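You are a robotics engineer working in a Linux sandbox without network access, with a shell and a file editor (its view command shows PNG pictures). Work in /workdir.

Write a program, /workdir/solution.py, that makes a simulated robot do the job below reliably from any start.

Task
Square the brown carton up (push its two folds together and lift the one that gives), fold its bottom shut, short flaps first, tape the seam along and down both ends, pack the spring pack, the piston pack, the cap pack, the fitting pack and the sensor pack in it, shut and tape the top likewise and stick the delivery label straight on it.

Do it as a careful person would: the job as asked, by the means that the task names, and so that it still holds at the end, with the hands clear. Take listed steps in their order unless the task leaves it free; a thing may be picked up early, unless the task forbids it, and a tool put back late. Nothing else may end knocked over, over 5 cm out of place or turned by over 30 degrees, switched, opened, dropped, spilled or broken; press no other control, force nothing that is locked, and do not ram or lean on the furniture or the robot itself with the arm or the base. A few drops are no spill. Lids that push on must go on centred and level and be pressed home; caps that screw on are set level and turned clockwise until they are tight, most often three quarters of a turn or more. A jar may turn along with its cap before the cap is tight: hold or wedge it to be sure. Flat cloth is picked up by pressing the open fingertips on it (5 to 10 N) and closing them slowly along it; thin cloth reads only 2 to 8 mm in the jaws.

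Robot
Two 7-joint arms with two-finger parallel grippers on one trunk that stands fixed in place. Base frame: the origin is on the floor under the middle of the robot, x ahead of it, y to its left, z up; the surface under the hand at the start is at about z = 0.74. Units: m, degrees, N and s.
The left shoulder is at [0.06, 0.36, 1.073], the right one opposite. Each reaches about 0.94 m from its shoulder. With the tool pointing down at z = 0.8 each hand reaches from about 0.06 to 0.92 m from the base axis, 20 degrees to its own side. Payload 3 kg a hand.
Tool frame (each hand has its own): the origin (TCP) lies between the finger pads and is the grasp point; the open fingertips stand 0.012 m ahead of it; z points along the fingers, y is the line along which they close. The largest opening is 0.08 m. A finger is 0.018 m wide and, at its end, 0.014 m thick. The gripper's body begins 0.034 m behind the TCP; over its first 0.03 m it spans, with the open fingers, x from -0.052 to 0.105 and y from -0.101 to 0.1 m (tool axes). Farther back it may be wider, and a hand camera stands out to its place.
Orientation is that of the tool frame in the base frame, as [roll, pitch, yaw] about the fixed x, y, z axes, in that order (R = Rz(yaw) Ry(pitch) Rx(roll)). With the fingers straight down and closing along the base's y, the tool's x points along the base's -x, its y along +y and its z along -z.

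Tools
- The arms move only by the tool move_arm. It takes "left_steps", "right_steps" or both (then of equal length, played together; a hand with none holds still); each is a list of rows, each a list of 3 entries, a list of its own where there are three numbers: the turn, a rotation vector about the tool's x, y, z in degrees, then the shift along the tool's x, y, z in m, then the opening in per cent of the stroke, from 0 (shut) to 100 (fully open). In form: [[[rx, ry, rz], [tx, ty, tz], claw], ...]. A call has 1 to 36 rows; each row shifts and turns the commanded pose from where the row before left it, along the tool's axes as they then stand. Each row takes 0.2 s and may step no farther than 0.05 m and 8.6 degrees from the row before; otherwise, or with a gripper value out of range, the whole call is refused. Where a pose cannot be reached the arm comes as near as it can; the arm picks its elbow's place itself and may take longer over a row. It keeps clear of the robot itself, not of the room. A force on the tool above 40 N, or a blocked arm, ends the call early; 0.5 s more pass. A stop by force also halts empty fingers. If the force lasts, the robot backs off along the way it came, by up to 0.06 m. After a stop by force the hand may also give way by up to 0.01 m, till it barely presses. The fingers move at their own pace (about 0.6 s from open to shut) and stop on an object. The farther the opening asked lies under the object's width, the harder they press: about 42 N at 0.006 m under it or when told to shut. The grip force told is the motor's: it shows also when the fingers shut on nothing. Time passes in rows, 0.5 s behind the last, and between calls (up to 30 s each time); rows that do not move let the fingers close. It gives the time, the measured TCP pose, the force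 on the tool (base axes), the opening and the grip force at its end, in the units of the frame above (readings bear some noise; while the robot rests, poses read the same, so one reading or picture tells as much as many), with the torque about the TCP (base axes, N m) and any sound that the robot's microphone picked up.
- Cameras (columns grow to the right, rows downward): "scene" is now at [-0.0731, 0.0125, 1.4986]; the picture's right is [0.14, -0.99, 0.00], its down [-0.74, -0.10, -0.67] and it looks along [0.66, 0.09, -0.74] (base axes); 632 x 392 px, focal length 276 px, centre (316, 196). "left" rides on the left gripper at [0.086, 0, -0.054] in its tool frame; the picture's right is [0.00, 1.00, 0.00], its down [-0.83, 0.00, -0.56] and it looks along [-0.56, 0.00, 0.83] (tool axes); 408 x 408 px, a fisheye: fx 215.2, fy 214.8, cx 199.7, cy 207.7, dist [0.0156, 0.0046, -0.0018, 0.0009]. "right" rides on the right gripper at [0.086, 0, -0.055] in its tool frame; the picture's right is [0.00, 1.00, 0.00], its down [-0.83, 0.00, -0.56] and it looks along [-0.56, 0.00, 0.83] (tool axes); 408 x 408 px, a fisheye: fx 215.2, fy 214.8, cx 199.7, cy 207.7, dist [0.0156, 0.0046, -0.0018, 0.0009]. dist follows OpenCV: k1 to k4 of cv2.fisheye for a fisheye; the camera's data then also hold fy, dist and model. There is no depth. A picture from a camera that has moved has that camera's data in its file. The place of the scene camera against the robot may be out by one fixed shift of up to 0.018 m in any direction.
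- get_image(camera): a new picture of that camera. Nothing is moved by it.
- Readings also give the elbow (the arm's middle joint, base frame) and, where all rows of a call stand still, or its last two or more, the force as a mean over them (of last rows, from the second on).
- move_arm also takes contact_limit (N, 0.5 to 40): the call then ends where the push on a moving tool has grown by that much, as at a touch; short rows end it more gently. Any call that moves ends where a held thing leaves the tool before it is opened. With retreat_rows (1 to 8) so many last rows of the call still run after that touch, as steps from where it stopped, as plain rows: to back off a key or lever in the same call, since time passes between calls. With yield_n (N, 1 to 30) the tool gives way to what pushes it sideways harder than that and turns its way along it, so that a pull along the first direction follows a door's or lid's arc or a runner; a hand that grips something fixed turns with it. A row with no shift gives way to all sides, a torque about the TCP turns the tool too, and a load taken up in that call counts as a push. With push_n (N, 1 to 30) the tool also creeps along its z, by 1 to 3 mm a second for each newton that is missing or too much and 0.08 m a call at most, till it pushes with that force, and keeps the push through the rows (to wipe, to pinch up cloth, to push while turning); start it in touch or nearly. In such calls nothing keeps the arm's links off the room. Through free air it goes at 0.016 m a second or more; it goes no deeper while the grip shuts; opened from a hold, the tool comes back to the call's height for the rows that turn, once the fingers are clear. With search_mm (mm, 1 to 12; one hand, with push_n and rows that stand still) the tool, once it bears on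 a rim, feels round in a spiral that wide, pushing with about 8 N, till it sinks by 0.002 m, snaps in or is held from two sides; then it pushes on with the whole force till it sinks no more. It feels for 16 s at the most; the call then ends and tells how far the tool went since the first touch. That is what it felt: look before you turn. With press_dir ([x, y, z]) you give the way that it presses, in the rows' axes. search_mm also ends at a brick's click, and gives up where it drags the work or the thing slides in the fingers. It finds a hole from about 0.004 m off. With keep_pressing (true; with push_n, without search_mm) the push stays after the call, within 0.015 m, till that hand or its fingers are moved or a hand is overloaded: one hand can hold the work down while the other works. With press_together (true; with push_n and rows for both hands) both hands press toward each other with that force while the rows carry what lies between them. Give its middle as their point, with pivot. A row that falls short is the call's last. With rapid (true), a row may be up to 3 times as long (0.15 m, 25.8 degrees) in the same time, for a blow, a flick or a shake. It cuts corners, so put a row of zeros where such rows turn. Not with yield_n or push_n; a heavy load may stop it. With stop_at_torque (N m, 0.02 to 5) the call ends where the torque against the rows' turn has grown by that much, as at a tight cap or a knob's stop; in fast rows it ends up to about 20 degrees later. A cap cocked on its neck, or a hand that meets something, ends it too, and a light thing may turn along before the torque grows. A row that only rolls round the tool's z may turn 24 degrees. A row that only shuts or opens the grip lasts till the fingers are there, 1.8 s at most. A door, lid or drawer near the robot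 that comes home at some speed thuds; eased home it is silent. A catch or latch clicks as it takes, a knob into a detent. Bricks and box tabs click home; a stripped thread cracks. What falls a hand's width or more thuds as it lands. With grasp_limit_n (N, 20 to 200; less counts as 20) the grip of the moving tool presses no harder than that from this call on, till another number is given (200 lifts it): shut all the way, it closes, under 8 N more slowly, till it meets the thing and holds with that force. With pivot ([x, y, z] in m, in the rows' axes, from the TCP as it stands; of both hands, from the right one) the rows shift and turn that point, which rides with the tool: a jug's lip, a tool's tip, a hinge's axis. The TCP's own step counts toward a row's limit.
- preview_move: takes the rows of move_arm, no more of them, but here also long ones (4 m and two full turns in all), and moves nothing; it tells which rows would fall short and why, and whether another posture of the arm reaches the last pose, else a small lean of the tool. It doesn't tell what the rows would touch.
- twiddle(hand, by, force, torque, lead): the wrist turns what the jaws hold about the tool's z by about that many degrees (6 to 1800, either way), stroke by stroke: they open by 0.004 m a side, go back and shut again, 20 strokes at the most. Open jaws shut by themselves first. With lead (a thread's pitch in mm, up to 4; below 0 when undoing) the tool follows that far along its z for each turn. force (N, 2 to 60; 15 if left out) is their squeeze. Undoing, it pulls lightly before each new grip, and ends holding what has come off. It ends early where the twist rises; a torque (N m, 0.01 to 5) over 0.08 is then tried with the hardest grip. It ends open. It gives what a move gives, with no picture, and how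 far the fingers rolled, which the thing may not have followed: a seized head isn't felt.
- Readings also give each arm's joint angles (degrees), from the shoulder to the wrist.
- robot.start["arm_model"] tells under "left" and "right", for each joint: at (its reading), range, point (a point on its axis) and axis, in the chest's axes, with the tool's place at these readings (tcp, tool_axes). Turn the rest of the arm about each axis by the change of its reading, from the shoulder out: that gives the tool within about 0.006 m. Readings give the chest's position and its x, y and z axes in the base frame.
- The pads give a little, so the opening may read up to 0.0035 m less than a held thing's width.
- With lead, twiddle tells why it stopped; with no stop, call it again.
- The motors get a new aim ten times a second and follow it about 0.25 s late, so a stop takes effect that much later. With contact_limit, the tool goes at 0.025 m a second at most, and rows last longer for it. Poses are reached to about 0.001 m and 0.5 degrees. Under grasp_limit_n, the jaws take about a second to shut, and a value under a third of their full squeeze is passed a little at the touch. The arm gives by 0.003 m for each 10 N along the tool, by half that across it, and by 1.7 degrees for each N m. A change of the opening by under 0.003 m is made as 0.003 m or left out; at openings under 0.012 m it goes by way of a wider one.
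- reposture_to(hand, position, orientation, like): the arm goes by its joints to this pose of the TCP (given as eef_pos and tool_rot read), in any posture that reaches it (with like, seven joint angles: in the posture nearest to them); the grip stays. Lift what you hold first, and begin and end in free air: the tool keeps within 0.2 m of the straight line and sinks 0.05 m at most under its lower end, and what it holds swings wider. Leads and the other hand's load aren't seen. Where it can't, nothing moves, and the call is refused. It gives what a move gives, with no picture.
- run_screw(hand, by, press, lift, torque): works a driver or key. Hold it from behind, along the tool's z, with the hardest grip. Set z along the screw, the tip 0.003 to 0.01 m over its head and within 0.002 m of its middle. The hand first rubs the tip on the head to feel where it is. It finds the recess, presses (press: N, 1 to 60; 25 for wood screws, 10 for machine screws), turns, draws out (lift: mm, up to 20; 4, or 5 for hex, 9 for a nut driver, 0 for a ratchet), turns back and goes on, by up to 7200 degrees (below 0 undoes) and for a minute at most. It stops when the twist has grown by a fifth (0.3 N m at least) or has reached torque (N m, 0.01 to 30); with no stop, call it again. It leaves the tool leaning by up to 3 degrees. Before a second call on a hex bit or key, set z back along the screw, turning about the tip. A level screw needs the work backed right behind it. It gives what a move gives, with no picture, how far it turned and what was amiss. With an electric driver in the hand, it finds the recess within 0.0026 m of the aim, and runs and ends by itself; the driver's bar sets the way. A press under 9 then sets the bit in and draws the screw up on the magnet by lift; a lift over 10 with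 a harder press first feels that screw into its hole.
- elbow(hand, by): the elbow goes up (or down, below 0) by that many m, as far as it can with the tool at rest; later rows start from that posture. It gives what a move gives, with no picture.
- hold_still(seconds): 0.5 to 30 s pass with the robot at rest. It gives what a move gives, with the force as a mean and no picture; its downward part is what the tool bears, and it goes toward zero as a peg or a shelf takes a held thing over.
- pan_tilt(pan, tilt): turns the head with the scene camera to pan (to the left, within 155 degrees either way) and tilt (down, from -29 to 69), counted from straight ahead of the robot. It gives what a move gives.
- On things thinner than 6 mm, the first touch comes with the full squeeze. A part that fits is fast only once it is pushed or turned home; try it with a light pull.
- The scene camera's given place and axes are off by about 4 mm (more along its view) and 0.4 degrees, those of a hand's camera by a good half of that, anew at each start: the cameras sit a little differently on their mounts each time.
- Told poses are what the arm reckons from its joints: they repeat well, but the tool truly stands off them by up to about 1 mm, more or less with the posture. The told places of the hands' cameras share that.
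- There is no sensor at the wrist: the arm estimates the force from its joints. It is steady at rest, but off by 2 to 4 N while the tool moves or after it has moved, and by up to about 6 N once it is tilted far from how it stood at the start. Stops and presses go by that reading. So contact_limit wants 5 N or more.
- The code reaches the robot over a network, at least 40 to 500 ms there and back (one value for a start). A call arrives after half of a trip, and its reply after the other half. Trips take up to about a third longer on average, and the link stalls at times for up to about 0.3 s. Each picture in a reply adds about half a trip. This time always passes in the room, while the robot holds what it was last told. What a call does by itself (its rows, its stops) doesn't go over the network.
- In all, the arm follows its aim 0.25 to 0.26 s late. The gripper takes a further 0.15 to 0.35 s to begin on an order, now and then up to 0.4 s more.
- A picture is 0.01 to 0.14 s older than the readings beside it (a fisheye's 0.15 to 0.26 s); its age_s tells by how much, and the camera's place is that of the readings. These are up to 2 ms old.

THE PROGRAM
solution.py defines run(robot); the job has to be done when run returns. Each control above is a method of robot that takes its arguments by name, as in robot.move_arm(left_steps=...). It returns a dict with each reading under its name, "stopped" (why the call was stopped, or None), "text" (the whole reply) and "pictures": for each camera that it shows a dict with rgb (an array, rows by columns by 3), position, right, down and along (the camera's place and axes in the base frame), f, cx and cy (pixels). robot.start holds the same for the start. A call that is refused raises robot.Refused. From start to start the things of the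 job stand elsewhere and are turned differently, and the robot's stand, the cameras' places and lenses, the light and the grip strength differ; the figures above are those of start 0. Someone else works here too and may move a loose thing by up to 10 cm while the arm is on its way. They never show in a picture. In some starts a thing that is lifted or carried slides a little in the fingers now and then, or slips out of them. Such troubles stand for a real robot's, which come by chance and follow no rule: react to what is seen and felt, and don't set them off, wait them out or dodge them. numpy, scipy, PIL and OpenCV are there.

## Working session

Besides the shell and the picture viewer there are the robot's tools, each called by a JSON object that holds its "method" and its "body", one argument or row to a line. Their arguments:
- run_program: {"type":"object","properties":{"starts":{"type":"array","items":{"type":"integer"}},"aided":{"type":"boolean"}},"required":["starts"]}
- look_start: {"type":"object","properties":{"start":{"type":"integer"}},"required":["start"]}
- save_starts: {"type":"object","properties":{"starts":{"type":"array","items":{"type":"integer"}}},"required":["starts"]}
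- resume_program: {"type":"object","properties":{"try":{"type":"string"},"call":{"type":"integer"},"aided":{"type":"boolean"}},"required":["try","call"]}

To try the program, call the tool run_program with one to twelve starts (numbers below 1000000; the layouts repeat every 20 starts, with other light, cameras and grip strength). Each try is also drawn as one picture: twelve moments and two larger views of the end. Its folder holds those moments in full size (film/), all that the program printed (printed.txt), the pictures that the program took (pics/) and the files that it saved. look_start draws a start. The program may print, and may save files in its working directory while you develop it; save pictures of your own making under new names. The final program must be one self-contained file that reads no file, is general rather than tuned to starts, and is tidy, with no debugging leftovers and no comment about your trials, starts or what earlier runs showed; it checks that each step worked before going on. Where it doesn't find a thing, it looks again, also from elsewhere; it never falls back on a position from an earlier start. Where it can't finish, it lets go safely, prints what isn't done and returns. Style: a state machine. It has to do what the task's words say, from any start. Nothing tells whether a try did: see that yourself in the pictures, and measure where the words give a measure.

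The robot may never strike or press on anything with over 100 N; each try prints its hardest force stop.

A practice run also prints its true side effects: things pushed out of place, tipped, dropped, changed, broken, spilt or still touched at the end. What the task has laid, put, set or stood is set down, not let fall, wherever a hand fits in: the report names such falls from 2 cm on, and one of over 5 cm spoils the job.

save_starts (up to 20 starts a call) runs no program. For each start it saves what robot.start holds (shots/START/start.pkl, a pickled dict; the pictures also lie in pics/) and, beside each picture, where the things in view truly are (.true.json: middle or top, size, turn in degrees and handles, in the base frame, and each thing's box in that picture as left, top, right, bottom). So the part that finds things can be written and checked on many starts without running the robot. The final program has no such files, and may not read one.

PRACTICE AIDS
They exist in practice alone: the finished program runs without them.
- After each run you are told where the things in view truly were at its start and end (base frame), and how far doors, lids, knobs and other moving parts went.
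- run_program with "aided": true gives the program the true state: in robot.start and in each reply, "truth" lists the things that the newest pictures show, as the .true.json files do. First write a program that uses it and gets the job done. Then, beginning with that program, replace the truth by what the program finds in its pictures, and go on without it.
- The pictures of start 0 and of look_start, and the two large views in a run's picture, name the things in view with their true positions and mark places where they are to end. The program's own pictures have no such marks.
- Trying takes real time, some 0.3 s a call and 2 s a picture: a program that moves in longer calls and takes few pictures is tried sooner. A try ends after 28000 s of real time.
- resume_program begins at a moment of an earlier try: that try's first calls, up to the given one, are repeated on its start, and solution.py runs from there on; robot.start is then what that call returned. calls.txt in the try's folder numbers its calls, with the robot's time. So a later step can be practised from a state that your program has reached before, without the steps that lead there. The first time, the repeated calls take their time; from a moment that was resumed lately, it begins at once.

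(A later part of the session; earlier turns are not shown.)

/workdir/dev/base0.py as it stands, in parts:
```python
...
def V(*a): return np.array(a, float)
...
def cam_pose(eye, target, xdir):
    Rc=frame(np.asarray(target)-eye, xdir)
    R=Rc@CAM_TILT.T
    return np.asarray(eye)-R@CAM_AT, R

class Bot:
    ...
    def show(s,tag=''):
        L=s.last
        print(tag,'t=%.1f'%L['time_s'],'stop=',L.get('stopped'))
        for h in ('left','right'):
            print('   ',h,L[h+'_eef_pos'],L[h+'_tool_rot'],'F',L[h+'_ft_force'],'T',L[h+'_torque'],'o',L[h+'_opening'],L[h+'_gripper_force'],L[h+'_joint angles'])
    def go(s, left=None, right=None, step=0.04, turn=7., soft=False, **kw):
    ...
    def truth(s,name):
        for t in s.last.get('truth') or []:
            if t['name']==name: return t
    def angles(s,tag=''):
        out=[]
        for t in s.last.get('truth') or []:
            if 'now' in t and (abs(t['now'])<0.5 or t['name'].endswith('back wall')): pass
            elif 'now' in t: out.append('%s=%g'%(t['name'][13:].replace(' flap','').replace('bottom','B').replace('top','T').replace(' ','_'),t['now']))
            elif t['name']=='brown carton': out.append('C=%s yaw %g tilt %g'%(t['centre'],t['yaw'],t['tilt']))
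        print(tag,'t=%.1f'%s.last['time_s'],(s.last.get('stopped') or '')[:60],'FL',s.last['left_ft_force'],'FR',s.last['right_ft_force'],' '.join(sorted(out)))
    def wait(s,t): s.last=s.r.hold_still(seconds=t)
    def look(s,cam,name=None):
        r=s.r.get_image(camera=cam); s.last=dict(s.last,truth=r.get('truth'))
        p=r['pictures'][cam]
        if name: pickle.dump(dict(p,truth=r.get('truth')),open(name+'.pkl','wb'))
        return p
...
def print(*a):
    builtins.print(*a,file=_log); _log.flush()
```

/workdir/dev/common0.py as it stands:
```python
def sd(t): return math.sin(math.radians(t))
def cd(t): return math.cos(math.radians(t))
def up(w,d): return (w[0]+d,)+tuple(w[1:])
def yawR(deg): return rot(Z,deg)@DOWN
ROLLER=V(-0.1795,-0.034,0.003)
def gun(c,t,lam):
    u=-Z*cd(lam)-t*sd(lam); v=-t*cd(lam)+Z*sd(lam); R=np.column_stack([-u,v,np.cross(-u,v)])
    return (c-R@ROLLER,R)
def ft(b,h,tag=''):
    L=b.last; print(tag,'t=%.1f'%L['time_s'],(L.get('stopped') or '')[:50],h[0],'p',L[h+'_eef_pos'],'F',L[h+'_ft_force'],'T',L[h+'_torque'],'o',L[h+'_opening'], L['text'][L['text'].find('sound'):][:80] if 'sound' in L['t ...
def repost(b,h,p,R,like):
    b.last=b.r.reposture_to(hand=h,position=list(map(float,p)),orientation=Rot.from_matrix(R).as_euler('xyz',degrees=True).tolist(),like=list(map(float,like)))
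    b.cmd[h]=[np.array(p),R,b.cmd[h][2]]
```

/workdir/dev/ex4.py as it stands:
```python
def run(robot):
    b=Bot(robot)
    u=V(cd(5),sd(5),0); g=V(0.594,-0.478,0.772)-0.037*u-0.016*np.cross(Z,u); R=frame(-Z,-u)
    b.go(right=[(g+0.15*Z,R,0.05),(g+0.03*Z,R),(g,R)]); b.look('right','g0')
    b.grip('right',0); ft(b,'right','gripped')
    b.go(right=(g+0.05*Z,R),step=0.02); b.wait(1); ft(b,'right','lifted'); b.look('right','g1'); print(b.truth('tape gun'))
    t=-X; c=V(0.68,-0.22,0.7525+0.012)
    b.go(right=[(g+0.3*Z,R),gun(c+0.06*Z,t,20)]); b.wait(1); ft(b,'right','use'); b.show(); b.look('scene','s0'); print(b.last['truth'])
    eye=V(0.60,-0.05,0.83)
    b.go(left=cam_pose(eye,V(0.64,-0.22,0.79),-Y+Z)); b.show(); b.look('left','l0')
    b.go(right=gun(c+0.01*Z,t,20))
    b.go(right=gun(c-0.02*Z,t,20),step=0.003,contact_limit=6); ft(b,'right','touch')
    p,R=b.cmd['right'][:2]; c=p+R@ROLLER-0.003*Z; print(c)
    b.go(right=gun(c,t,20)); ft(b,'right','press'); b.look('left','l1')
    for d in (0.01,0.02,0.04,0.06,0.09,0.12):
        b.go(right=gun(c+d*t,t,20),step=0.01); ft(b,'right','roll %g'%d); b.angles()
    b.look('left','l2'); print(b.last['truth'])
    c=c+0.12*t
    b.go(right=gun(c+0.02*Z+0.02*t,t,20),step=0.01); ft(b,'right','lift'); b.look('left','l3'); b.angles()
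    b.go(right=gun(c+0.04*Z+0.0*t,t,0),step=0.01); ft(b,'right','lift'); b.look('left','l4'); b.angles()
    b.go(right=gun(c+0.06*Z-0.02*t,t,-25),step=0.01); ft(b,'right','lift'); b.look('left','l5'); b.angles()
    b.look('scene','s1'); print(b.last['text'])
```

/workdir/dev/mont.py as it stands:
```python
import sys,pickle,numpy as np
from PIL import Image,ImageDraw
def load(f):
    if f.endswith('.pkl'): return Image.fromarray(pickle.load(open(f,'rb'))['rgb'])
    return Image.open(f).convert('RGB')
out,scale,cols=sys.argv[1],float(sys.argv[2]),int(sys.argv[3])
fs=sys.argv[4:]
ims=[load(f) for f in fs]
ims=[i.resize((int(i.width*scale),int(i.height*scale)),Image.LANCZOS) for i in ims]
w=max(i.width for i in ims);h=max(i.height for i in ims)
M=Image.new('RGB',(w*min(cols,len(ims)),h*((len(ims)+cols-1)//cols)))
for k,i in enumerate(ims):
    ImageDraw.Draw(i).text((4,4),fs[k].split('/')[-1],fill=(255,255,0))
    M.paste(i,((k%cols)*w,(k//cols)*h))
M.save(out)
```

{"method": "run_program", "body": {
  "starts": [0],
  "aided": true
}}

```text
start 0: the program crashed; ended at 8 s after 5 calls; force stops 0; side effects: none; picture: runs/012_start0/film.png
truly, at the start (base frame, m): brown carton middle [0.575, -0.09, 0.742], turned -90.0 degrees; spring pack middle [0.46, 0.203, 0.756], turned -167.0 degrees; brown carton inside top [0.53, -0.09, 0.823], turned -90.0 degrees; piston pack middle [0.478, 0.272, 0.755], turned -2.0 degrees; cap pack middle [0.558, 0.215, 0.761], turned -88.0 degrees; fitting pack middle [0.587, 0.091, 0.755], turned -95.0 degrees; sensor pack middle [0.688, 0.087, 0.758], turned -177.0 degrees; delivery label middle [0.665, 0.215, 0.815], turned -90.0 degrees; brown carton back wall middle [0.575, -0.25, 0.751], turned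 to 178.0 degrees (shut 90.0, open 0.0); brown carton back bottom flap middle [0.484, -0.25, 0.751], turned to 0.0 degrees (shut 90.0, open 0.0); brown carton front bottom flap middle [0.484, -0.09, 0.742], turned to 0.0 degrees (shut 90.0, open 0.0); label feeder middle [0.691, 0.215, 0.777], turned -90.0 degrees; brown carton back top flap middle [0.666, -0.25, 0.751], turned to 0.0 degrees (shut 90.0, open 0.0); brown carton left bottom flap middle [0.488, -0.05, 0.748], turned to 0.0 degrees (shut 90.0, open 0.0); brown carton left wall middle [0.575, -0.05, 0.748], turned to 2.0 degrees (shut 90.0, open 0.0); brown carton front top flap middle [0.666, -0.09, 0.742], turned to 0.0 degrees (shut 90.0, open 0.0)
truly, at the end (base frame, m): brown carton middle [0.575, -0.09, 0.742], turned -90.0 degrees; spring pack middle [0.46, 0.203, 0.756], turned -167.0 degrees; brown carton inside top [0.53, -0.09, 0.823], turned -90.0 degrees; piston pack middle [0.478, 0.272, 0.755], turned -2.0 degrees; cap pack middle [0.558, 0.215, 0.761], turned -88.0 degrees; fitting pack middle [0.587, 0.091, 0.755], turned -95.0 degrees; sensor pack middle [0.688, 0.087, 0.758], turned -177.0 degrees; delivery label middle [0.665, 0.215, 0.815], turned -90.0 degrees; red tape gun middle [0.592, -0.478, 0.769], turned 5.0 degrees; brown carton right wall middle [0.575, -0.29, 0.745], turned to 2.0 degrees (shut 90.0, open 0.0); brown carton right bottom flap middle [0.488, -0.29, 0.745], turned to -0.0 degrees (shut 90.0, open 0.0); brown carton right top flap middle [0.662, -0.29, 0.745], turned to -0.0 degrees (shut 90.0, open 0.0); brown carton back wall middle [0.575, -0.25, 0.751], turned to 178.0 degrees (shut 90.0, open 0.0); brown carton back bottom flap middle [0.484, -0.25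, 0.751], turned to 0.0 degrees (shut 90.0, open 0.0); brown carton back top flap middle [0.666, -0.25, 0.751], turned to 0.0 degrees (shut 90.0, open 0.0); label feeder middle [0.691, 0.215, 0.777], turned -90.0 degrees
truly, parts that move: brown carton back wall turns from 90 (shut) to 0 (open) degrees: 178 at the start, 178 to 178 on the way, 178 at the end; brown carton back bottom flap turns from 90 (shut) to 0 (open) degrees: 0 at the start, 0 to 0 on the way, 0 at the end; brown carton front bottom flap turns from 90 (shut) to 0 (open) degrees: 0 at the start, 0 to 0 on the way, 0 at the end; brown carton back top flap turns from 90 (shut) to 0 (open) degrees: 0 at the start, 0 to 0 on the way, 0 at the end; brown carton left bottom flap turns from 90 (shut) to 0 (open) degrees: 0 at the start, 0 to 0 on the way, 0 at the end; brown carton left wall turns from 90 (shut) to 0 (open) degrees: 2 at the start, 2 to 2 on the way, 2 at the end; brown carton front top flap turns from 90 (shut) to 0 (open) degrees: 0 at the start, 0 to 0 on the way, 0 at the end; brown carton right wall turns from 90 (shut) to 0 (open) degrees: 2 at the start, 2 to 2 on the way, 2 at the end
Traceback (most recent call last):
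  File "solution.py", line 116, in run
    b.go(right=(g+0.05*Z,R),step=0.02); b.wait(1); ft(b,'right','lifted'); b.look('right','g1'); print(b.truth('tape gun'))
    ~~~~^^^^^^^^^^^^^^^^^^^^^^^^^^^^^^
  File "solution.py", line 61, in go
    s.show('STOP'); s.angles('STOP'); s.look('scene','sstop'); raise RuntimeError(s.last['stopped'])
                                                               ^^^^^^^^^^^^^^^^^^^^^^^^^^^^^^^^^^^^^
RuntimeError: stopped in row 3 (right hand): the held thing left the tool; the commanded pose is now the measured one
```

```bash
cd /workdir && R=$(./last); cat $R/log.txt; python dev/mont.py v/a.png 1.5 2 $R/g0.pkl $R/sstop.pkl $R/film/*0[6-9]*.png $R/film/*11*.png; ls $R/film
```

```text
grip right 0 0.0218 42.1
gripped t=6.1  r p [0.5587, -0.4972, 0.7722] F [-1.2, 0.5, 0.4] T [-0.06, -0.56, -0.03] o 0.0218 
STOP t=7.6 stop= stopped in row 3 (right hand): the held thing left the tool; the commanded pose is now the measured one
    left [0.5233, 0.2656, 1.0587] [180.0, 0.0, 180.0] F [-0.4, -0.1, 0.9] T [0.06, -0.18, -0.02] o 0.08 0.0 [5.5, -12.0, 5.8, 133.9, 1.4, 58.0, 10.4]
    right [0.5585, -0.4961, 0.8217] [179.9, 0.1, -174.9] F [0.2, -0.2, 0.2] T [0.22, -0.03, -0.05] o 0.0 33.2 [-4.9, 21.0, -9.5, 133.7, 8.1, 25.8, -26.2]
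STOP t=7.6 stopped in row 3 (right hand): the held thing left the tool; FL [-0.4, -0.1, 0.9] FR [0.2, -0.2, 0.2] C=[0.575, -0.09, 0.742] yaw -90 tilt 0 right_wall=2
00_0s.png
01_0s.png
02_6s.png
03_6s.png
04_6s.png
05_6s.png
06_8s.png
07_8s.png
08_8s.png
09_8s.png
10_8s.png
11_8s.png
```

View /workdir/v/a.png

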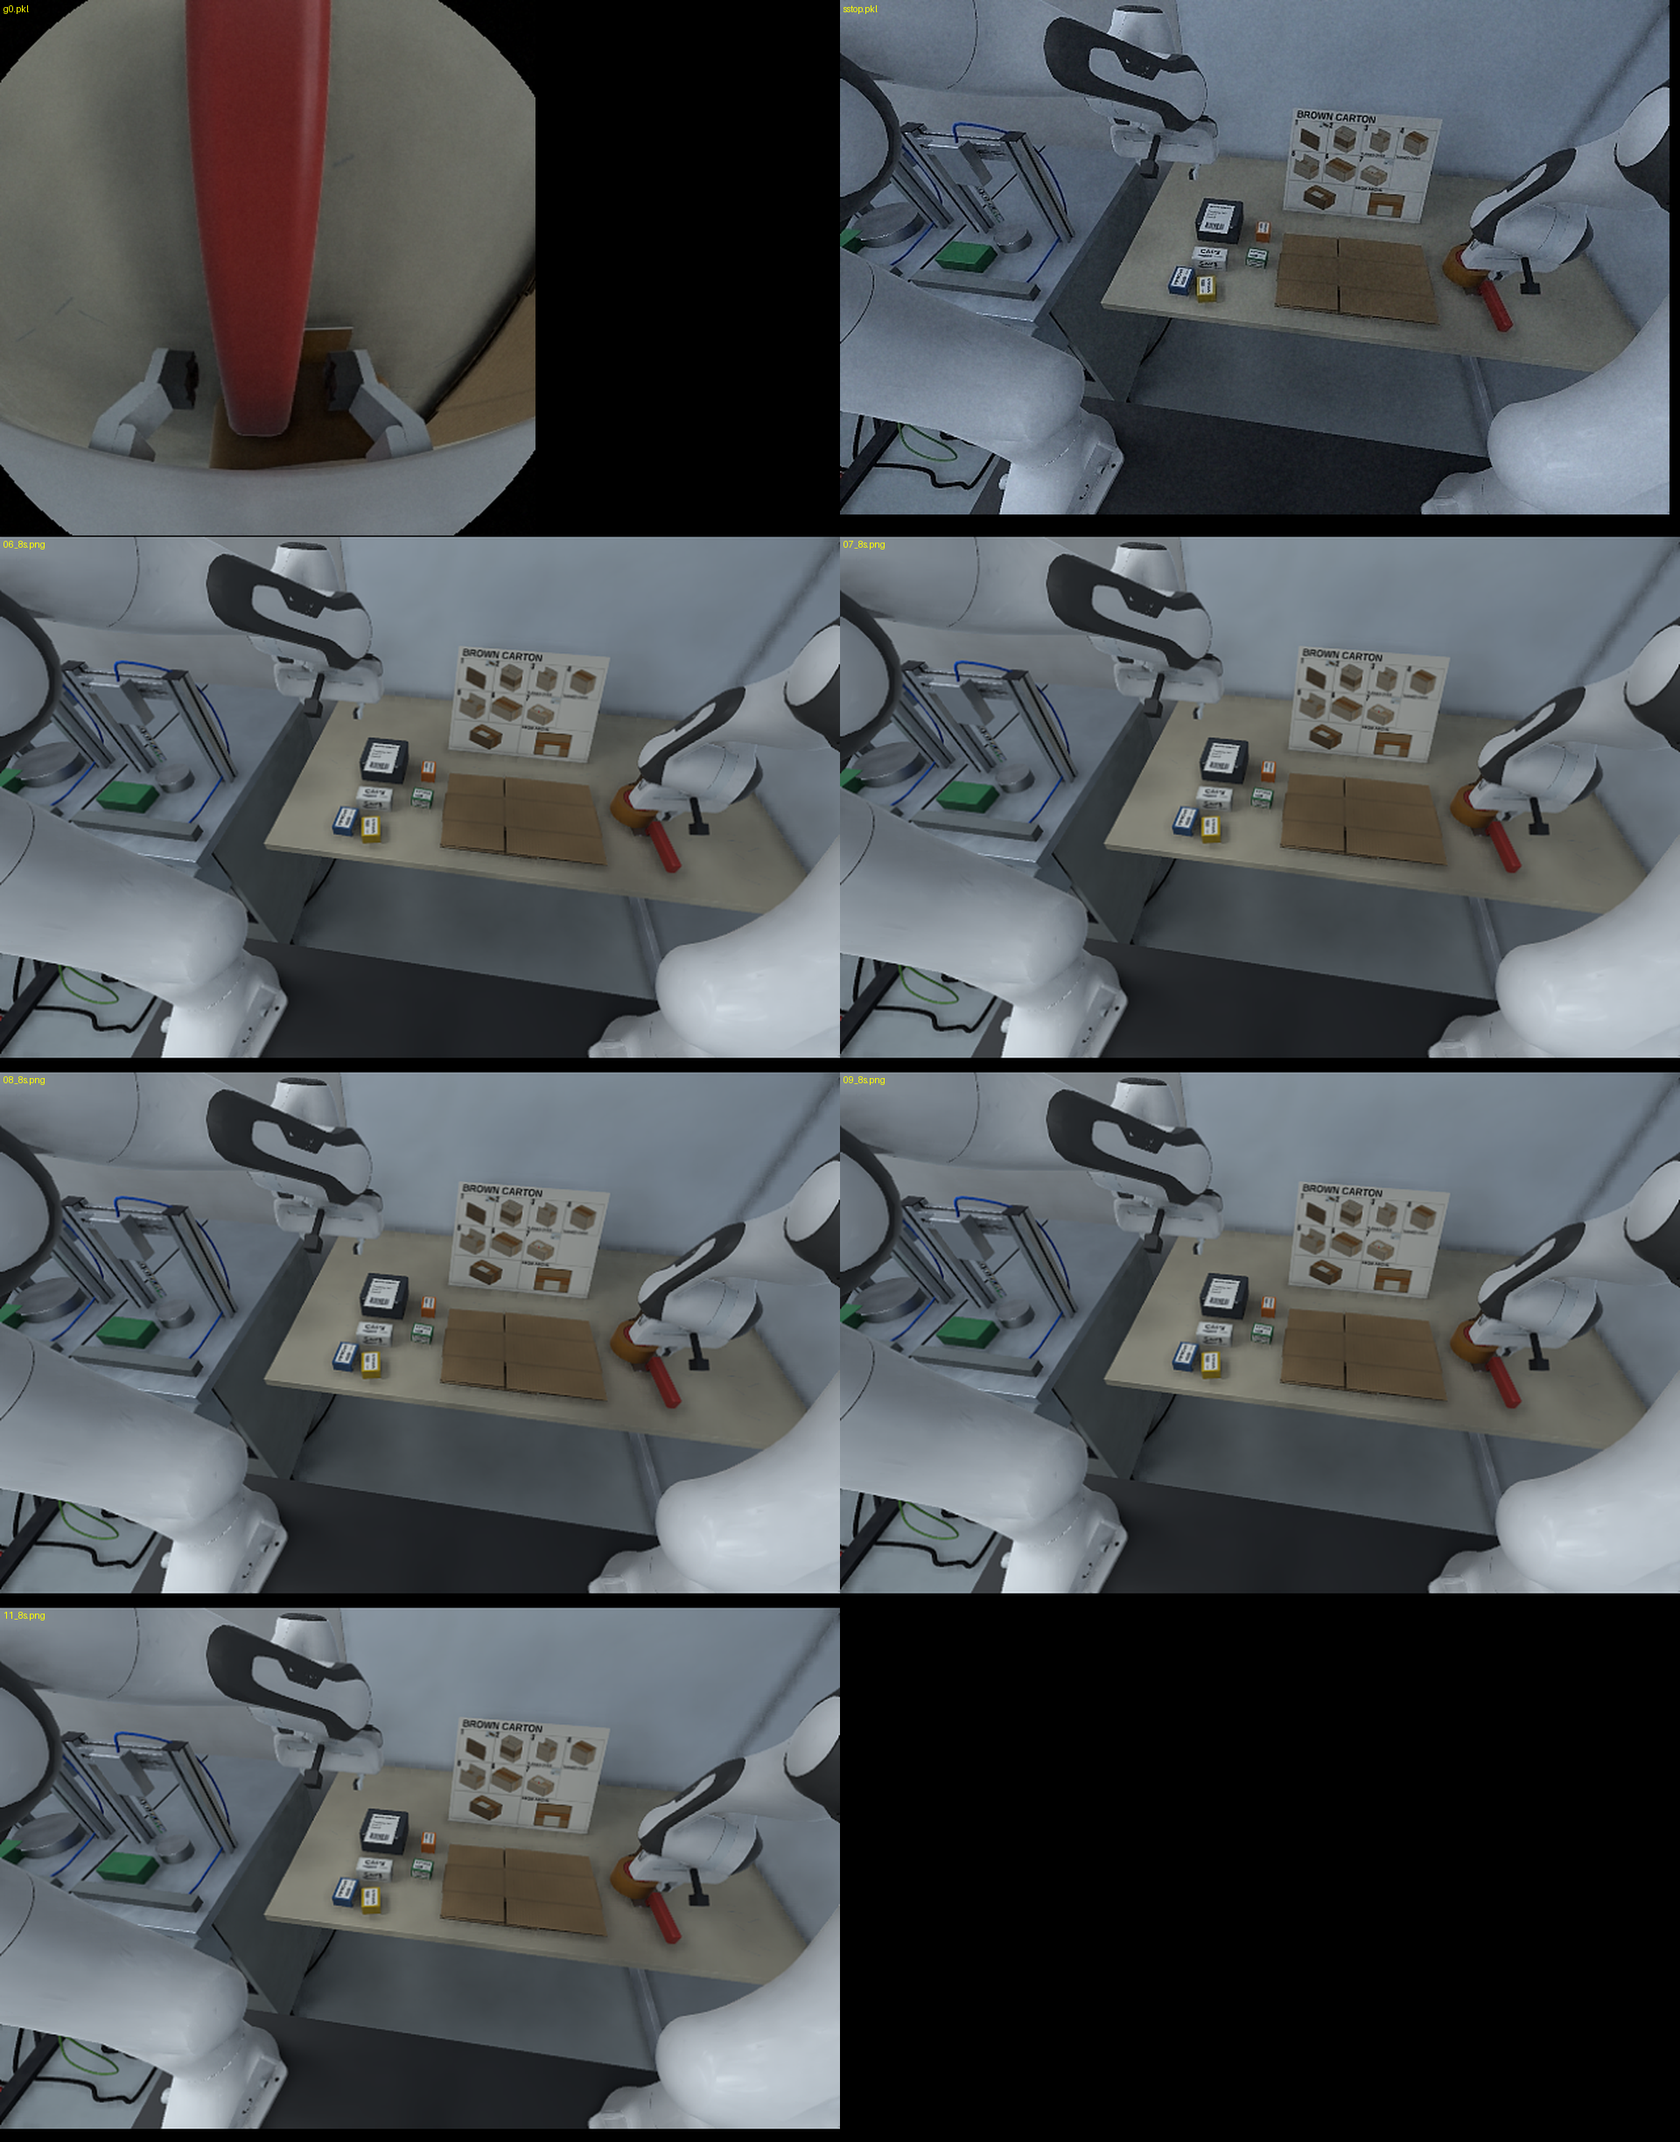

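```bash
cd /workdir && cat >> dev/common0.py <<'E'
def run(robot):
    import traceback
    t0=time.time()
    try: main(robot)
    except Exception: print(traceback.format_exc())
    print('real',time.time()-t0)
E
python - <<'E'
s=open('/workdir/dev/ex4.py').read()
s=s.replace("def run(robot)","def main(robot)").replace("-0.478,0.772)","-0.478,0.767)")
s=s.replace("""    b.go(right=(g+0.05*Z,R),step=0.02); b.wait(1); ft(b,'right','lifted'); b.look('right','g1'); print(b.truth('tape gun'))
""","""    print(b.truth('red tape gun'))
    for dz in (0.003,0.006,0.012,0.025,0.05):
        b.go(right=(g+dz*Z,R),step=0.004); b.wait(0.5); ft(b,'right','lifted'); print(b.truth('red tape gun'))
    b.look('right','g1')
""")
open('/workdir/dev/ex4.py','w').write(s)
E
sed -i 's/ROLLER=V(-0.1795,-0.034,0.003)/ROLLER=V(-0.1795,-0.034,-0.002)/' dev/common0.py
cat dev/base0.py dev/common0.py dev/ex4.py > solution.py
```

```text
(no output)
```

{"method": "run_program", "body": {
  "starts": [0],
  "aided": true
}}

```text
start 0: the program ran to its end; ended at 35 s after 19 calls; force stops 0; side effects: sp gun is still touched; picture: runs/013_start0/film.png
truly, at the start (base frame, m): brown carton middle [0.575, -0.09, 0.742], turned -90.0 degrees; spring pack middle [0.46, 0.203, 0.756], turned -167.0 degrees; brown carton inside top [0.53, -0.09, 0.823], turned -90.0 degrees; piston pack middle [0.478, 0.272, 0.755], turned -2.0 degrees; cap pack middle [0.558, 0.215, 0.761], turned -88.0 degrees; fitting pack middle [0.587, 0.091, 0.755], turned -95.0 degrees; sensor pack middle [0.688, 0.087, 0.758], turned -177.0 degrees; delivery label middle [0.665, 0.215, 0.815], turned -90.0 degrees; brown carton back wall middle [0.575, -0.25, 0.751], turned to 178.0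 degrees (shut 90.0, open 0.0); brown carton back bottom flap middle [0.484, -0.25, 0.751], turned to 0.0 degrees (shut 90.0, open 0.0); brown carton front bottom flap middle [0.484, -0.09, 0.742], turned to 0.0 degrees (shut 90.0, open 0.0); label feeder middle [0.691, 0.215, 0.777], turned -90.0 degrees; brown carton back top flap middle [0.666, -0.25, 0.751], turned to 0.0 degrees (shut 90.0, open 0.0); brown carton left bottom flap middle [0.488, -0.05, 0.748], turned to 0.0 degrees (shut 90.0, open 0.0); brown carton left wall middle [0.575, -0.05, 0.748], turned to 2.0 degrees (shut 90.0, open 0.0); brown carton front top flap middle [0.666, -0.09, 0.742], turned to 0.0 degrees (shut 90.0, open 0.0)
truly, at the end (base frame, m): brown carton middle [0.575, -0.09, 0.742], turned -90.0 degrees; spring pack middle [0.46, 0.203, 0.756], turned -167.0 degrees; brown carton inside top [0.53, -0.09, 0.823], turned -90.0 degrees; piston pack middle [0.478, 0.272, 0.755], turned -2.0 degrees; cap pack middle [0.558, 0.215, 0.761], turned -88.0 degrees; fitting pack middle [0.587, 0.091, 0.755], turned -95.0 degrees; sensor pack middle [0.688, 0.087, 0.758], turned -177.0 degrees; delivery label middle [0.665, 0.215, 0.815], turned -90.0 degrees; red tape gun middle [0.679, -0.221, 0.975], turned 1.0 degrees; brown carton left wall middle [0.575, -0.05, 0.748], turned to 2.0 degrees (shut 90.0, open 0.0); brown carton left top flap middle [0.662, -0.05, 0.748], turned to 0.0 degrees (shut 90.0, open 0.0); brown carton front top flap middle [0.666, -0.09, 0.742], turned to 0.0 degrees (shut 90.0, open 0.0); brown carton left bottom flap middle [0.488, -0.05, 0.748], turned to 0.0 degrees (shut 90.0, open 0.0); brown carton front bottom flap middle [0.484, -0.09, 0.742],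 turned to 0.0 degrees (shut 90.0, open 0.0); brown carton back wall middle [0.575, -0.25, 0.751], turned to 178.0 degrees (shut 90.0, open 0.0); brown carton back top flap middle [0.666, -0.25, 0.751], turned to 0.0 degrees (shut 90.0, open 0.0)
truly, parts that move: brown carton back wall turns from 90 (shut) to 0 (open) degrees: 178 at the start, 178 to 178 on the way, 178 at the end; brown carton back bottom flap turns from 90 (shut) to 0 (open) degrees: 0 at the start, 0 to 0 on the way, 0 at the end; brown carton front bottom flap turns from 90 (shut) to 0 (open) degrees: 0 at the start, 0 to 0 on the way, 0 at the end; brown carton back top flap turns from 90 (shut) to 0 (open) degrees: 0 at the start, 0 to 0 on the way, 0 at the end; brown carton left bottom flap turns from 90 (shut) to 0 (open) degrees: 0 at the start, 0 to 0 on the way, 0 at the end; brown carton left wall turns from 90 (shut) to 0 (open) degrees: 2 at the start, 2 to 2 on the way, 2 at the end; brown carton front top flap turns from 90 (shut) to 0 (open) degrees: 0 at the start, 0 to 0 on the way, 0 at the end; brown carton right wall turns from 90 (shut) to 0 (open) degrees: 2 at the start, 2 to 2 on the way, 2 at the end
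```

```bash
cd /workdir && R=$(./last); cut -c1-330 $R/log.txt
```

```text
grip right 0 0.0218 42.0
gripped t=6.1  r p [0.5591, -0.4965, 0.7666] F [-0.6, -0.1, 3.0] T [0.13, 0.17, 0.1] o 0.0218 
{'name': 'red tape gun', 'centre': [0.594, -0.477, 0.769], 'size': [0.307, 0.125, 0.058], 'yaw': 5.0, 'tilt': 0, 'foot_top_z': [0.74, 0.798], 'handles': [[0.502, -0.502, 0.769]]}
lifted t=8.6  r p [0.5584, -0.4965, 0.7682] F [-0.4, 0.4, -4.6] T [0.02, 0.19, 0.03] o 0.0218 
{'name': 'red tape gun', 'centre': [0.593, -0.477, 0.77], 'size': [0.307, 0.125, 0.058], 'yaw': 5.0, 'tilt': 0, 'foot_top_z': [0.74, 0.801], 'handles': [[0.501, -0.502, 0.771]]}
lifted t=11.2  r p [0.5583, -0.4967, 0.7707] F [-0.7, 0.1, -4.9] T [0.04, 0.17, 0.02] o 0.0218 
{'name': 'red tape gun', 'centre': [0.593, -0.477, 0.773], 'size': [0.307, 0.125, 0.058], 'yaw': 5.0, 'tilt': 0, 'foot_top_z': [0.743, 0.803], 'handles': [[0.501, -0.502, 0.774]]}
lifted t=13.9  r p [0.5581, -0.497, 0.7781] F [-1.0, 0.6, -4.9] T [-0.07, 0.1, -0.07] o 0.0218 
{'name': 'red tape gun', 'centre': [0.593, -0.477, 0.781], 'size': [0.307, 0.125, 0.058], 'yaw': 5.0, 'tilt': 0, 'foot_top_z': [0.751, 0.81], 'handles': [[0.501, -0.502, 0.781]]}
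lifted t=17.2  r p [0.5582, -0.4972, 0.7915] F [-0.1, 0.4, -4.1] T [-0.04, 0.16, -0.07] o 0.0218 
{'name': 'red tape gun', 'centre': [0.593, -0.477, 0.794], 'size': [0.307, 0.125, 0.058], 'yaw': 5.0, 'tilt': 0, 'foot_top_z': [0.764, 0.823], 'handles': [[0.501, -0.503, 0.794]]}
lifted t=21.1  r p [0.5579, -0.4967, 0.817] F [-0.8, 0.5, -4.7] T [-0.08, 0.12, -0.24] o 0.0218 
{'name': 'red tape gun', 'centre': [0.593, -0.477, 0.819], 'size': [0.307, 0.125, 0.058], 'yaw': 5.0, 'tilt': 0, 'foot_top_z': [0.79, 0.849], 'handles': [[0.501, -0.502, 0.819]]}
use t=29.2  r p [0.6499, -0.2178, 1.0041] F [-1.1, -1.8, -6.1] T [0.31, 0.02, -0.06] o 0.0218 
 t=29.2 stop= None
    left [0.5234, 0.2654, 1.0586] [180.0, 0.0, 180.0] F [1.1, 0.3, 1.3] T [0.05, -0.03, -0.03] o 0.08 0.0 [5.5, -11.9, 5.8, 133.9, 1.4, 58.0, 10.4]
    right [0.6499, -0.2178, 1.0041] [89.2, -70.0, -179.2] F [-1.1, -1.8, -6.1] T [0.31, 0.02, -0.06] o 0.0218 41.9 [-5.3, 29.0, -1.9, 110.6, 85.4, 95.5, 20.1]
[{'name': 'brown carton', 'centre': [0.575, -0.09, 0.742], 'size': [0.24, 0.101, 0.004], 'yaw': -90.0, 'tilt': 0, 'foot_top_z': [0.74, 0.743]}, {'name': 'spring pack', 'centre': [0.46, 0.203, 0.756], 'size': [0.06, 0.045, 0.032], 'yaw': -167.0, 'tilt': 0, 'foot_top_z': [0.74, 0.772]}, {'name': 'brown carton inside', 'top': [0.53
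STOP t=34.0 stop= stopped in row 16 (left hand): the arm was blocked; the commanded pose is now the measured one
    left [0.6012, -0.0292, 0.8441] [-99.0, -61.6, 177.2] F [-0.7, -0.9, 0.5] T [-0.2, -0.15, 0.24] o 0.08 0.1 [2.3, 51.2, 19.9, 99.5, 83.5, 70.9, 3.6]
    right [0.6503, -0.2182, 1.0042] [89.2, -69.9, -179.2] F [-0.7, -1.1, -5.5] T [0.25, 0.11, -0.04] o 0.0218 41.8 [-5.4, 29.1, -1.9, 110.5, 85.4, 95.5, 20.2]
STOP t=34.0 stopped in row 16 (left hand): the arm was blocked; the comm FL [-0.7, -0.9, 0.5] FR [-0.7, -1.1, -5.5] C=[0.575, -0.09, 0.742] yaw -90 tilt 0 left_wall=2
Traceback (most recent call last):
  File "solution.py", line 114, in run
    try: main(robot)
         ~~~~^^^^^^^
  File "solution.py", line 129, in main
    b.go(left=cam_pose(eye,V(0.64,-0.22,0.79),-Y+Z)); b.show(); b.look('left','l0')
    ~~~~^^^^^^^^^^^^^^^^^^^^^^^^^^^^^^^^^^^^^^^^^^^^
  File "solution.py", line 61, in go
    s.show('STOP'); s.angles('STOP'); s.look('scene','sstop'); raise RuntimeError(s.last['stopped'])
                                                               ^^^^^^^^^^^^^^^^^^^^^^^^^^^^^^^^^^^^^
RuntimeError: stopped in row 16 (left hand): the arm was blocked; the commanded pose is now the measured one

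real 65.9464704990387
```

```bash
cd /workdir && R=$(./last); tail -6 $R/calls.txt | cut -c1-150
cat > dev/ex4.py <<'E'
def main(robot):
    b=Bot(robot); b.cmd['right'][2]=0
    t=-X; c=V(0.68,-0.22,0.7525+0.012)
    eye=V(0.62,-0.04,0.86)
    b.go(left=cam_pose(eye,V(0.63,-0.22,0.78),Y-Z)); b.show(); b.look('left','l0')
    b.go(right=gun(c+0.01*Z,t,20))
    b.go(right=gun(c-0.02*Z,t,20),step=0.003,contact_limit=6); ft(b,'right','touch')
    p,R=b.cmd['right'][:2]; c=p+R@ROLLER-0.003*Z; print(c)
    b.go(right=gun(c,t,20)); ft(b,'right','press'); b.look('left','l1')
    for d in (0.01,0.02,0.04,0.06,0.09,0.12):
        b.go(right=gun(c+d*t,t,20),step=0.01); ft(b,'right','roll %g'%d); b.angles()
    b.look('left','l2'); print([t['name'] for t in b.last['truth']])
    c=c+0.12*t
    b.go(right=gun(c+0.02*Z+0.02*t,t,20),step=0.01); ft(b,'right','lift'); b.look('left','l3'); b.angles()
    b.go(right=gun(c+0.04*Z+0.0*t,t,0),step=0.01); ft(b,'right','lift'); b.look('left','l4'); b.angles()
    b.go(right=gun(c+0.06*Z-0.02*t,t,-25),step=0.01); ft(b,'right','lift'); b.look('left','l5'); b.angles()
    b.look('scene','s1'); print(b.last['text'])
E
cat dev/base0.py dev/common0.py dev/ex4.py > solution.py
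```

```text
14 21.6 s get_image
15 27.3 s move_arm
16 29.2 s hold_still
17 29.6 s get_image
18 34.0 s move_arm
19 34.4 s get_image
```

{"method": "resume_program", "body": {
  "try": "runs/013_start0",
  "call": 16,
  "aided": true
}}

```text
start 0: the program ran to its end; ended at 59 s after 20 calls; force stops 0; side effects: sp gun is still touched; picture: runs/014_start0/film.png
truly, at the start (base frame, m): brown carton middle [0.575, -0.09, 0.742], turned -90.0 degrees; spring pack middle [0.46, 0.203, 0.756], turned -167.0 degrees; brown carton inside top [0.53, -0.09, 0.823], turned -90.0 degrees; piston pack middle [0.478, 0.272, 0.755], turned -2.0 degrees; cap pack middle [0.558, 0.215, 0.761], turned -88.0 degrees; fitting pack middle [0.587, 0.091, 0.755], turned -95.0 degrees; sensor pack middle [0.688, 0.087, 0.758], turned -177.0 degrees; delivery label middle [0.665, 0.215, 0.815], turned -90.0 degrees; brown carton back wall middle [0.575, -0.25, 0.751], turned to 178.0 degrees (shut 90.0, open 0.0); brown carton back bottom flap middle [0.484, -0.25, 0.751], turned to 0.0 degrees (shut 90.0, open 0.0); brown carton front bottom flap middle [0.484, -0.09, 0.742], turned to 0.0 degrees (shut 90.0, open 0.0); label feeder middle [0.691, 0.215, 0.777], turned -90.0 degrees; brown carton back top flap middle [0.666, -0.25, 0.751], turned to 0.0 degrees (shut 90.0, open 0.0); brown carton left bottom flap middle [0.488, -0.05, 0.748], turned to 0.0 degrees (shut 90.0, open 0.0); brown carton left wall middle [0.575, -0.05, 0.748], turned to 2.0 degrees (shut 90.0, open 0.0); brown carton front top flap middle [0.666, -0.09, 0.742], turned to 0.0 degrees (shut 90.0, open 0.0)
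truly, at the end (base frame, m): spring pack middle [0.46, 0.203, 0.756], turned -167.0 degrees; brown carton inside top [0.53, -0.09, 0.823], turned -90.0 degrees; piston pack middle [0.478, 0.272, 0.755], turned -2.0 degrees; cap pack middle [0.558, 0.215, 0.761], turned -88.0 degrees; fitting pack middle [0.587, 0.091, 0.755], turned -95.0 degrees; sensor pack middle [0.688, 0.087, 0.758], turned -177.0 degrees; delivery label middle [0.665, 0.215, 0.815], turned -90.0 degrees; red tape gun middle [0.687, -0.222, 0.928], turned 179.0 degrees; brown carton front top flap middle [0.666, -0.09, 0.742], turned to 0.1 degrees (shut 90.0, open 0.0); brown carton left top flap middle [0.662, -0.05, 0.748], turned to 0.0 degrees (shut 90.0, open 0.0); brown carton left wall middle [0.575, -0.05, 0.748], turned to 2.0 degrees (shut 90.0, open 0.0); brown carton back top flap middle [0.666, -0.25, 0.751], turned to 0.4 degrees (shut 90.0, open 0.0); brown carton back wall middle [0.575, -0.25, 0.751], turned to 178.0 degrees (shut 90.0, open 0.0); brown carton front bottom flap middle [0.484, -0.09, 0.742], turned to 0.0 degrees (shut 90.0, open 0.0); brown carton left bottom flap middle [0.488, -0.05, 0.748], turned to 0.0 degrees (shut 90.0, open 0.0); brown carton back bottom flap middle [0.484, -0.25, 0.751], turned to 0.0 degrees (shut 90.0, open 0.0)
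truly, parts that move: brown carton back wall turns from 90 (shut) to 0 (open) degrees: 178 at the start, 178 to 178 on the way, 178 at the end; brown carton back bottom flap turns from 90 (shut) to 0 (open) degrees: 0 at the start, 0 to 0 on the way, 0 at the end; brown carton front bottom flap turns from 90 (shut) to 0 (open) degrees: 0 at the start, 0 to 0 on the way, 0 at the end; brown carton back top flap turns from 90 (shut) to 0 (open) degrees: 0 at the start, 0 to 0.5 on the way, 0.4 at the end; brown carton left bottom flap turns from 90 (shut) to 0 (open) degrees: 0 at the start, 0 to 0 on the way, 0 at the end; brown carton left wall turns from 90 (shut) to 0 (open) degrees: 2 at the start, 2 to 2 on the way, 2 at the end; brown carton front top flap turns from 90 (shut) to 0 (open) degrees: 0 at the start, 0 to 0.1 on the way, 0.1 at the end; brown carton left top flap turns from 90 (shut) to 0 (open) degrees: 0 at the start, 0 to 0 on the way, 0 at the end
```

```bash
cd /workdir && R=$(./last); cut -c1-250 $R/log.txt; python dev/mont.py v/a.png 1.3 3 $R/l?.pkl
```

```text
 t=33.0 stop= None
    left [0.6236, -0.1408, 0.8596] [177.5, 31.8, 90.8] F [1.8, 0.0, 0.2] T [-0.21, 0.03, -0.07] o 0.08 0.0 [14.6, 48.3, 29.6, 94.2, 9.1, 21.5, -65.1]
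    right [0.6499, -0.2176, 1.0047] [89.2, -69.9, -179.1] F [-1.1, -1.6, -5.8] T [0.35, 0.1, -0.09] o 0.0218 42.0 [-5.4, 29.1, -1.8, 110.5, 85.4, 95.5, 20.2]
touch t=37.3 stopped in row 7 (right hand): the force on the to r p [0.6513, -0.2182, 0.9437] F [-2.1, -1.7, -5.1] T [0.3, -0.13, -0.1] o 0.0218 
[ 0.68011331 -0.22080747  0.76030254]
press t=38.5  r p [0.6508, -0.2181, 0.9432] F [-1.9, -1.0, 1.1] T [0.32, -0.23, -0.07] o 0.0218 
roll 0.01 t=40.5  r p [0.6413, -0.2188, 0.943] F [-0.5, -1.4, 1.1] T [0.36, -0.31, -0.03] o 0.0218 
 t=40.5  FL [1.2, 0.0, 0.7] FR [-0.5, -1.4, 1.1] back_T=0.5 left_wall=2
roll 0.02 t=41.8  r p [0.6315, -0.2188, 0.9432] F [-0.2, -1.3, 2.2] T [0.33, -0.37, -0.14] o 0.0218 
 t=41.8  FL [1.2, 0.2, 0.7] FR [-0.2, -1.3, 2.2] back_T=0.5 left_wall=2
roll 0.04 t=43.4  r p [0.6114, -0.2186, 0.9435] F [-0.9, -1.4, 1.0] T [0.45, -0.34, -0.24] o 0.0218 
 t=43.4  FL [1.2, -0.3, 0.8] FR [-0.9, -1.4, 1.0] left_wall=2
roll 0.06 t=44.7  r p [0.5913, -0.2188, 0.9434] F [-0.5, -1.9, 1.6] T [0.36, -0.35, -0.07] o 0.0218 
 t=44.7  FL [1.2, -0.2, 0.8] FR [-0.5, -1.9, 1.6] left_wall=2
roll 0.09 t=46.5  r p [0.5616, -0.2183, 0.9433] F [0.2, -1.6, 2.2] T [0.29, -0.39, -0.21] o 0.0218 
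 t=46.5  FL [1.2, -0.3, 0.6] FR [0.2, -1.6, 2.2] left_wall=2
roll 0.12 t=48.2  r p [0.5314, -0.2182, 0.9434] F [-0.1, -1.4, 2.0] T [0.45, -0.24, -0.13] o 0.0218 
 t=48.2  FL [1.0, -0.3, 0.6] FR [-0.1, -1.4, 2.0] left_wall=2
['spring pack', 'brown carton inside', 'piston pack', 'cap pack', 'fitting pack', 'sensor pack', 'delivery label', 'red tape gun', 'brown carton front top flap', 'brown carton left top flap', 'brown carton left wall', 'brown carton back top flap', 'b
lift t=50.4  r p [0.5102, -0.2187, 0.9603] F [-0.1, -2.4, -6.2] T [0.28, 0.05, -0.04] o 0.0218 
 t=50.4  FL [1.3, 0.0, 0.6] FR [-0.1, -2.4, -6.2] left_wall=2
lift t=53.9  r p [0.5946, -0.2183, 0.9793] F [-2.5, -1.4, -6.7] T [0.24, -0.03, -0.17] o 0.0218 
 t=53.9  FL [1.6, 0.7, 0.1] FR [-2.5, -1.4, -6.7] left_wall=2
lift t=57.5  r p [0.6869, -0.2184, 0.9688] F [-2.4, -2.3, -6.1] T [0.1, -0.21, -0.3] o 0.0218 
 t=57.5  FL [1.1, 0.8, 0.2] FR [-2.4, -2.3, -6.1] left_wall=2
time_s: 57.5
left_eef_pos: [0.6233, -0.141, 0.8594]
left_tool_rot: [177.5, 31.9, 91.0]
left_ft_force: [1.1, 0.8, 0.2]
left_torque: [-0.1, -0.06, -0.12]
left_opening: 0.08
left_gripper_force: 0.0
left_joint angles: [14.5, 48.4, 29.7, 94.3, 9.2, 21.3, -65.1]
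left_elbow: [0.3249, 0.2498, 1.2291]
right_eef_pos: [0.6869, -0.2184, 0.9688]
right_tool_rot: [-89.6, -65.5, -0.4]
right_ft_force: [-2.4, -2.3, -6.1]
right_torque: [0.1, -0.21, -0.3]
right_opening: 0.0218
right_gripper_force: 42.2
right_joint angles: [-6.3, 37.9, -0.3, 101.2, 85.3, 94.5, 65.1]
right_elbow: [0.3182, -0.3891, 1.271]
right joints allow a turn about the tool's z of: [50.0, -270.0]
chest position: [-0.0, 0.0002, 1.0731]
chest axes: [[1.0, 0.0, 0.0], [0.0, 1.0, 0.0], [0.0, 0.0, 1.0]]
head pan, tilt: [7.8, 47.9]
real 64.70700097084045
```

View /workdir/v/a.png

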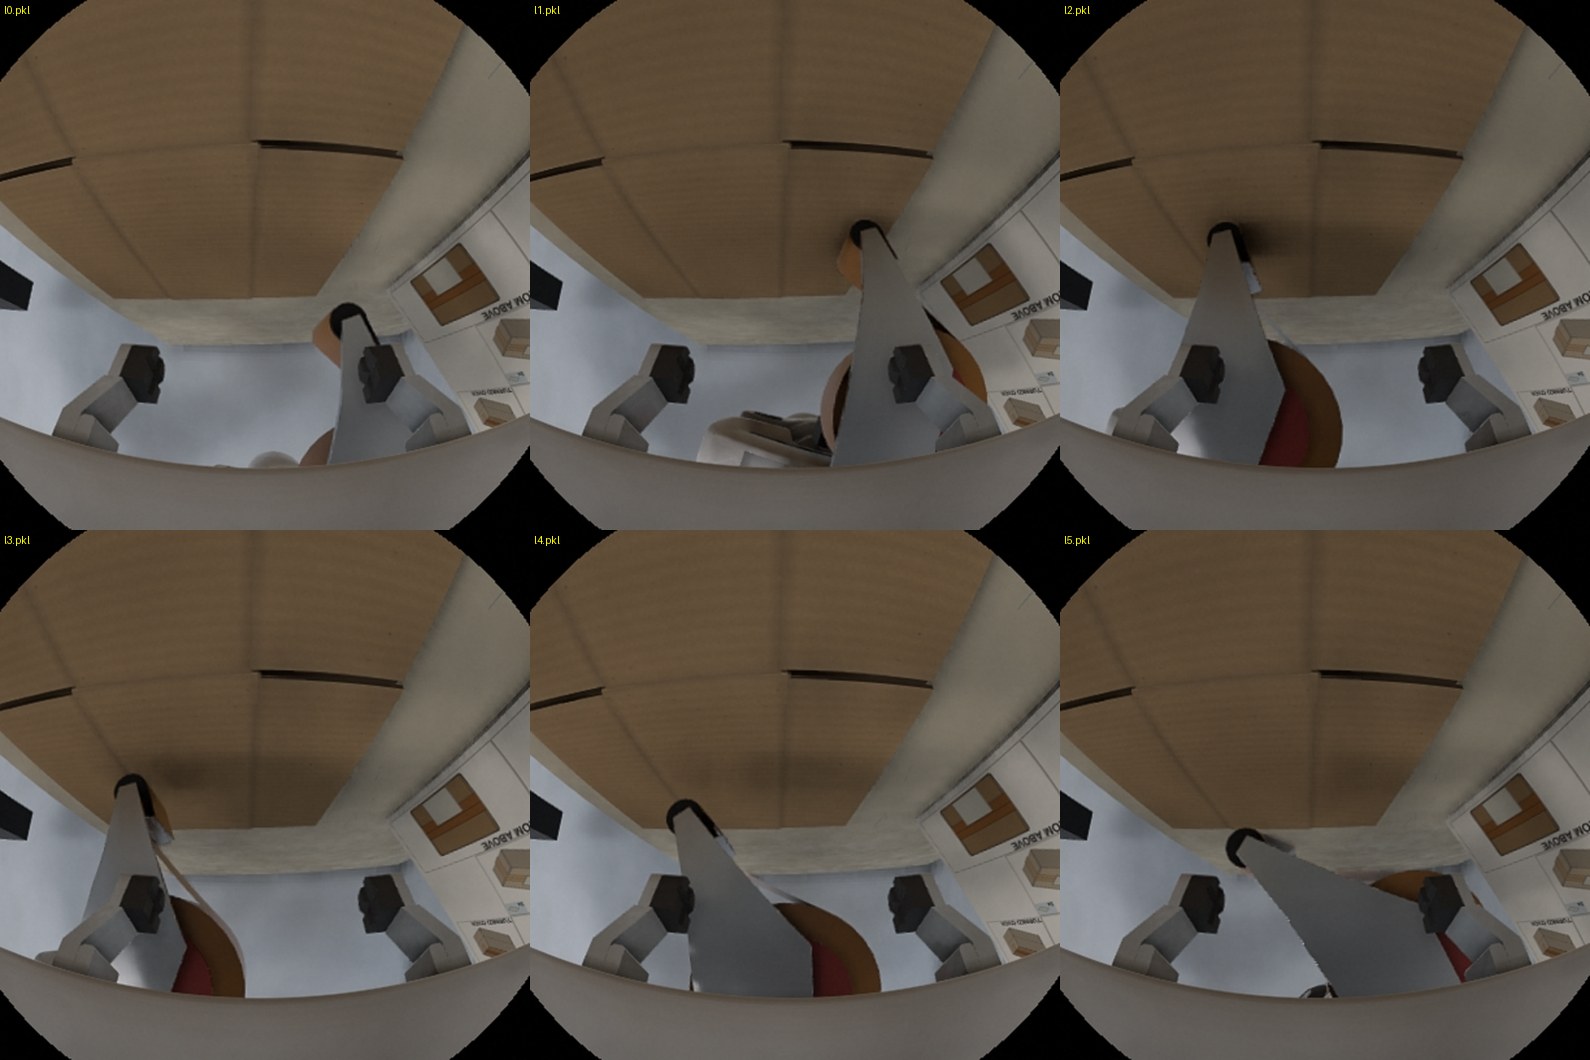

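```bash
cd /workdir && cat > dev/ex4.py <<'E'
def main(robot):
    b=Bot(robot); b.cmd['right'][2]=0
    t=-X
    for y,lam,x0,x1,dz in ((-0.05,10,0.64,0.52,0.007),(-0.17,10,0.66,0.54,0.009),(-0.24,-25,0.62,0.52,0.010),(-0.31,10,0.54,0.66,0.007),(-0.11,55,0.68,0.58,0.012)):
        c=V(x0,y,0.7525+0.012)
        b.go(right=[gun(c+0.03*Z,t,lam),gun(c+0.006*Z,t,lam)])
        b.go(right=gun(c-0.02*Z,t,lam),step=0.003,contact_limit=5); ft(b,'right','touch')
        p,R=b.cmd['right'][:2]; c=p+R@ROLLER-dz*Z; print(c)
        b.go(right=gun(c,t,lam)); ft(b,'right','press')
        c=c+(x1-x0)*X
        b.go(right=gun(c,t,lam),step=0.012); ft(b,'right','rolled'); print(b.truth('red tape gun'))
        b.go(right=gun(c+0.04*Z,t,lam),step=0.02); ft(b,'right','lifted')
    b.go(right=gun(V(0.65,-0.4,0.85),t,10))
    b.go(left=cam_pose(V(0.56,-0.1,0.96),V(0.575,-0.17,0.75),Y-Z)); b.look('left','l0')
E
cat dev/base0.py dev/common0.py dev/ex4.py > solution.py
```

```text
(no output)
```

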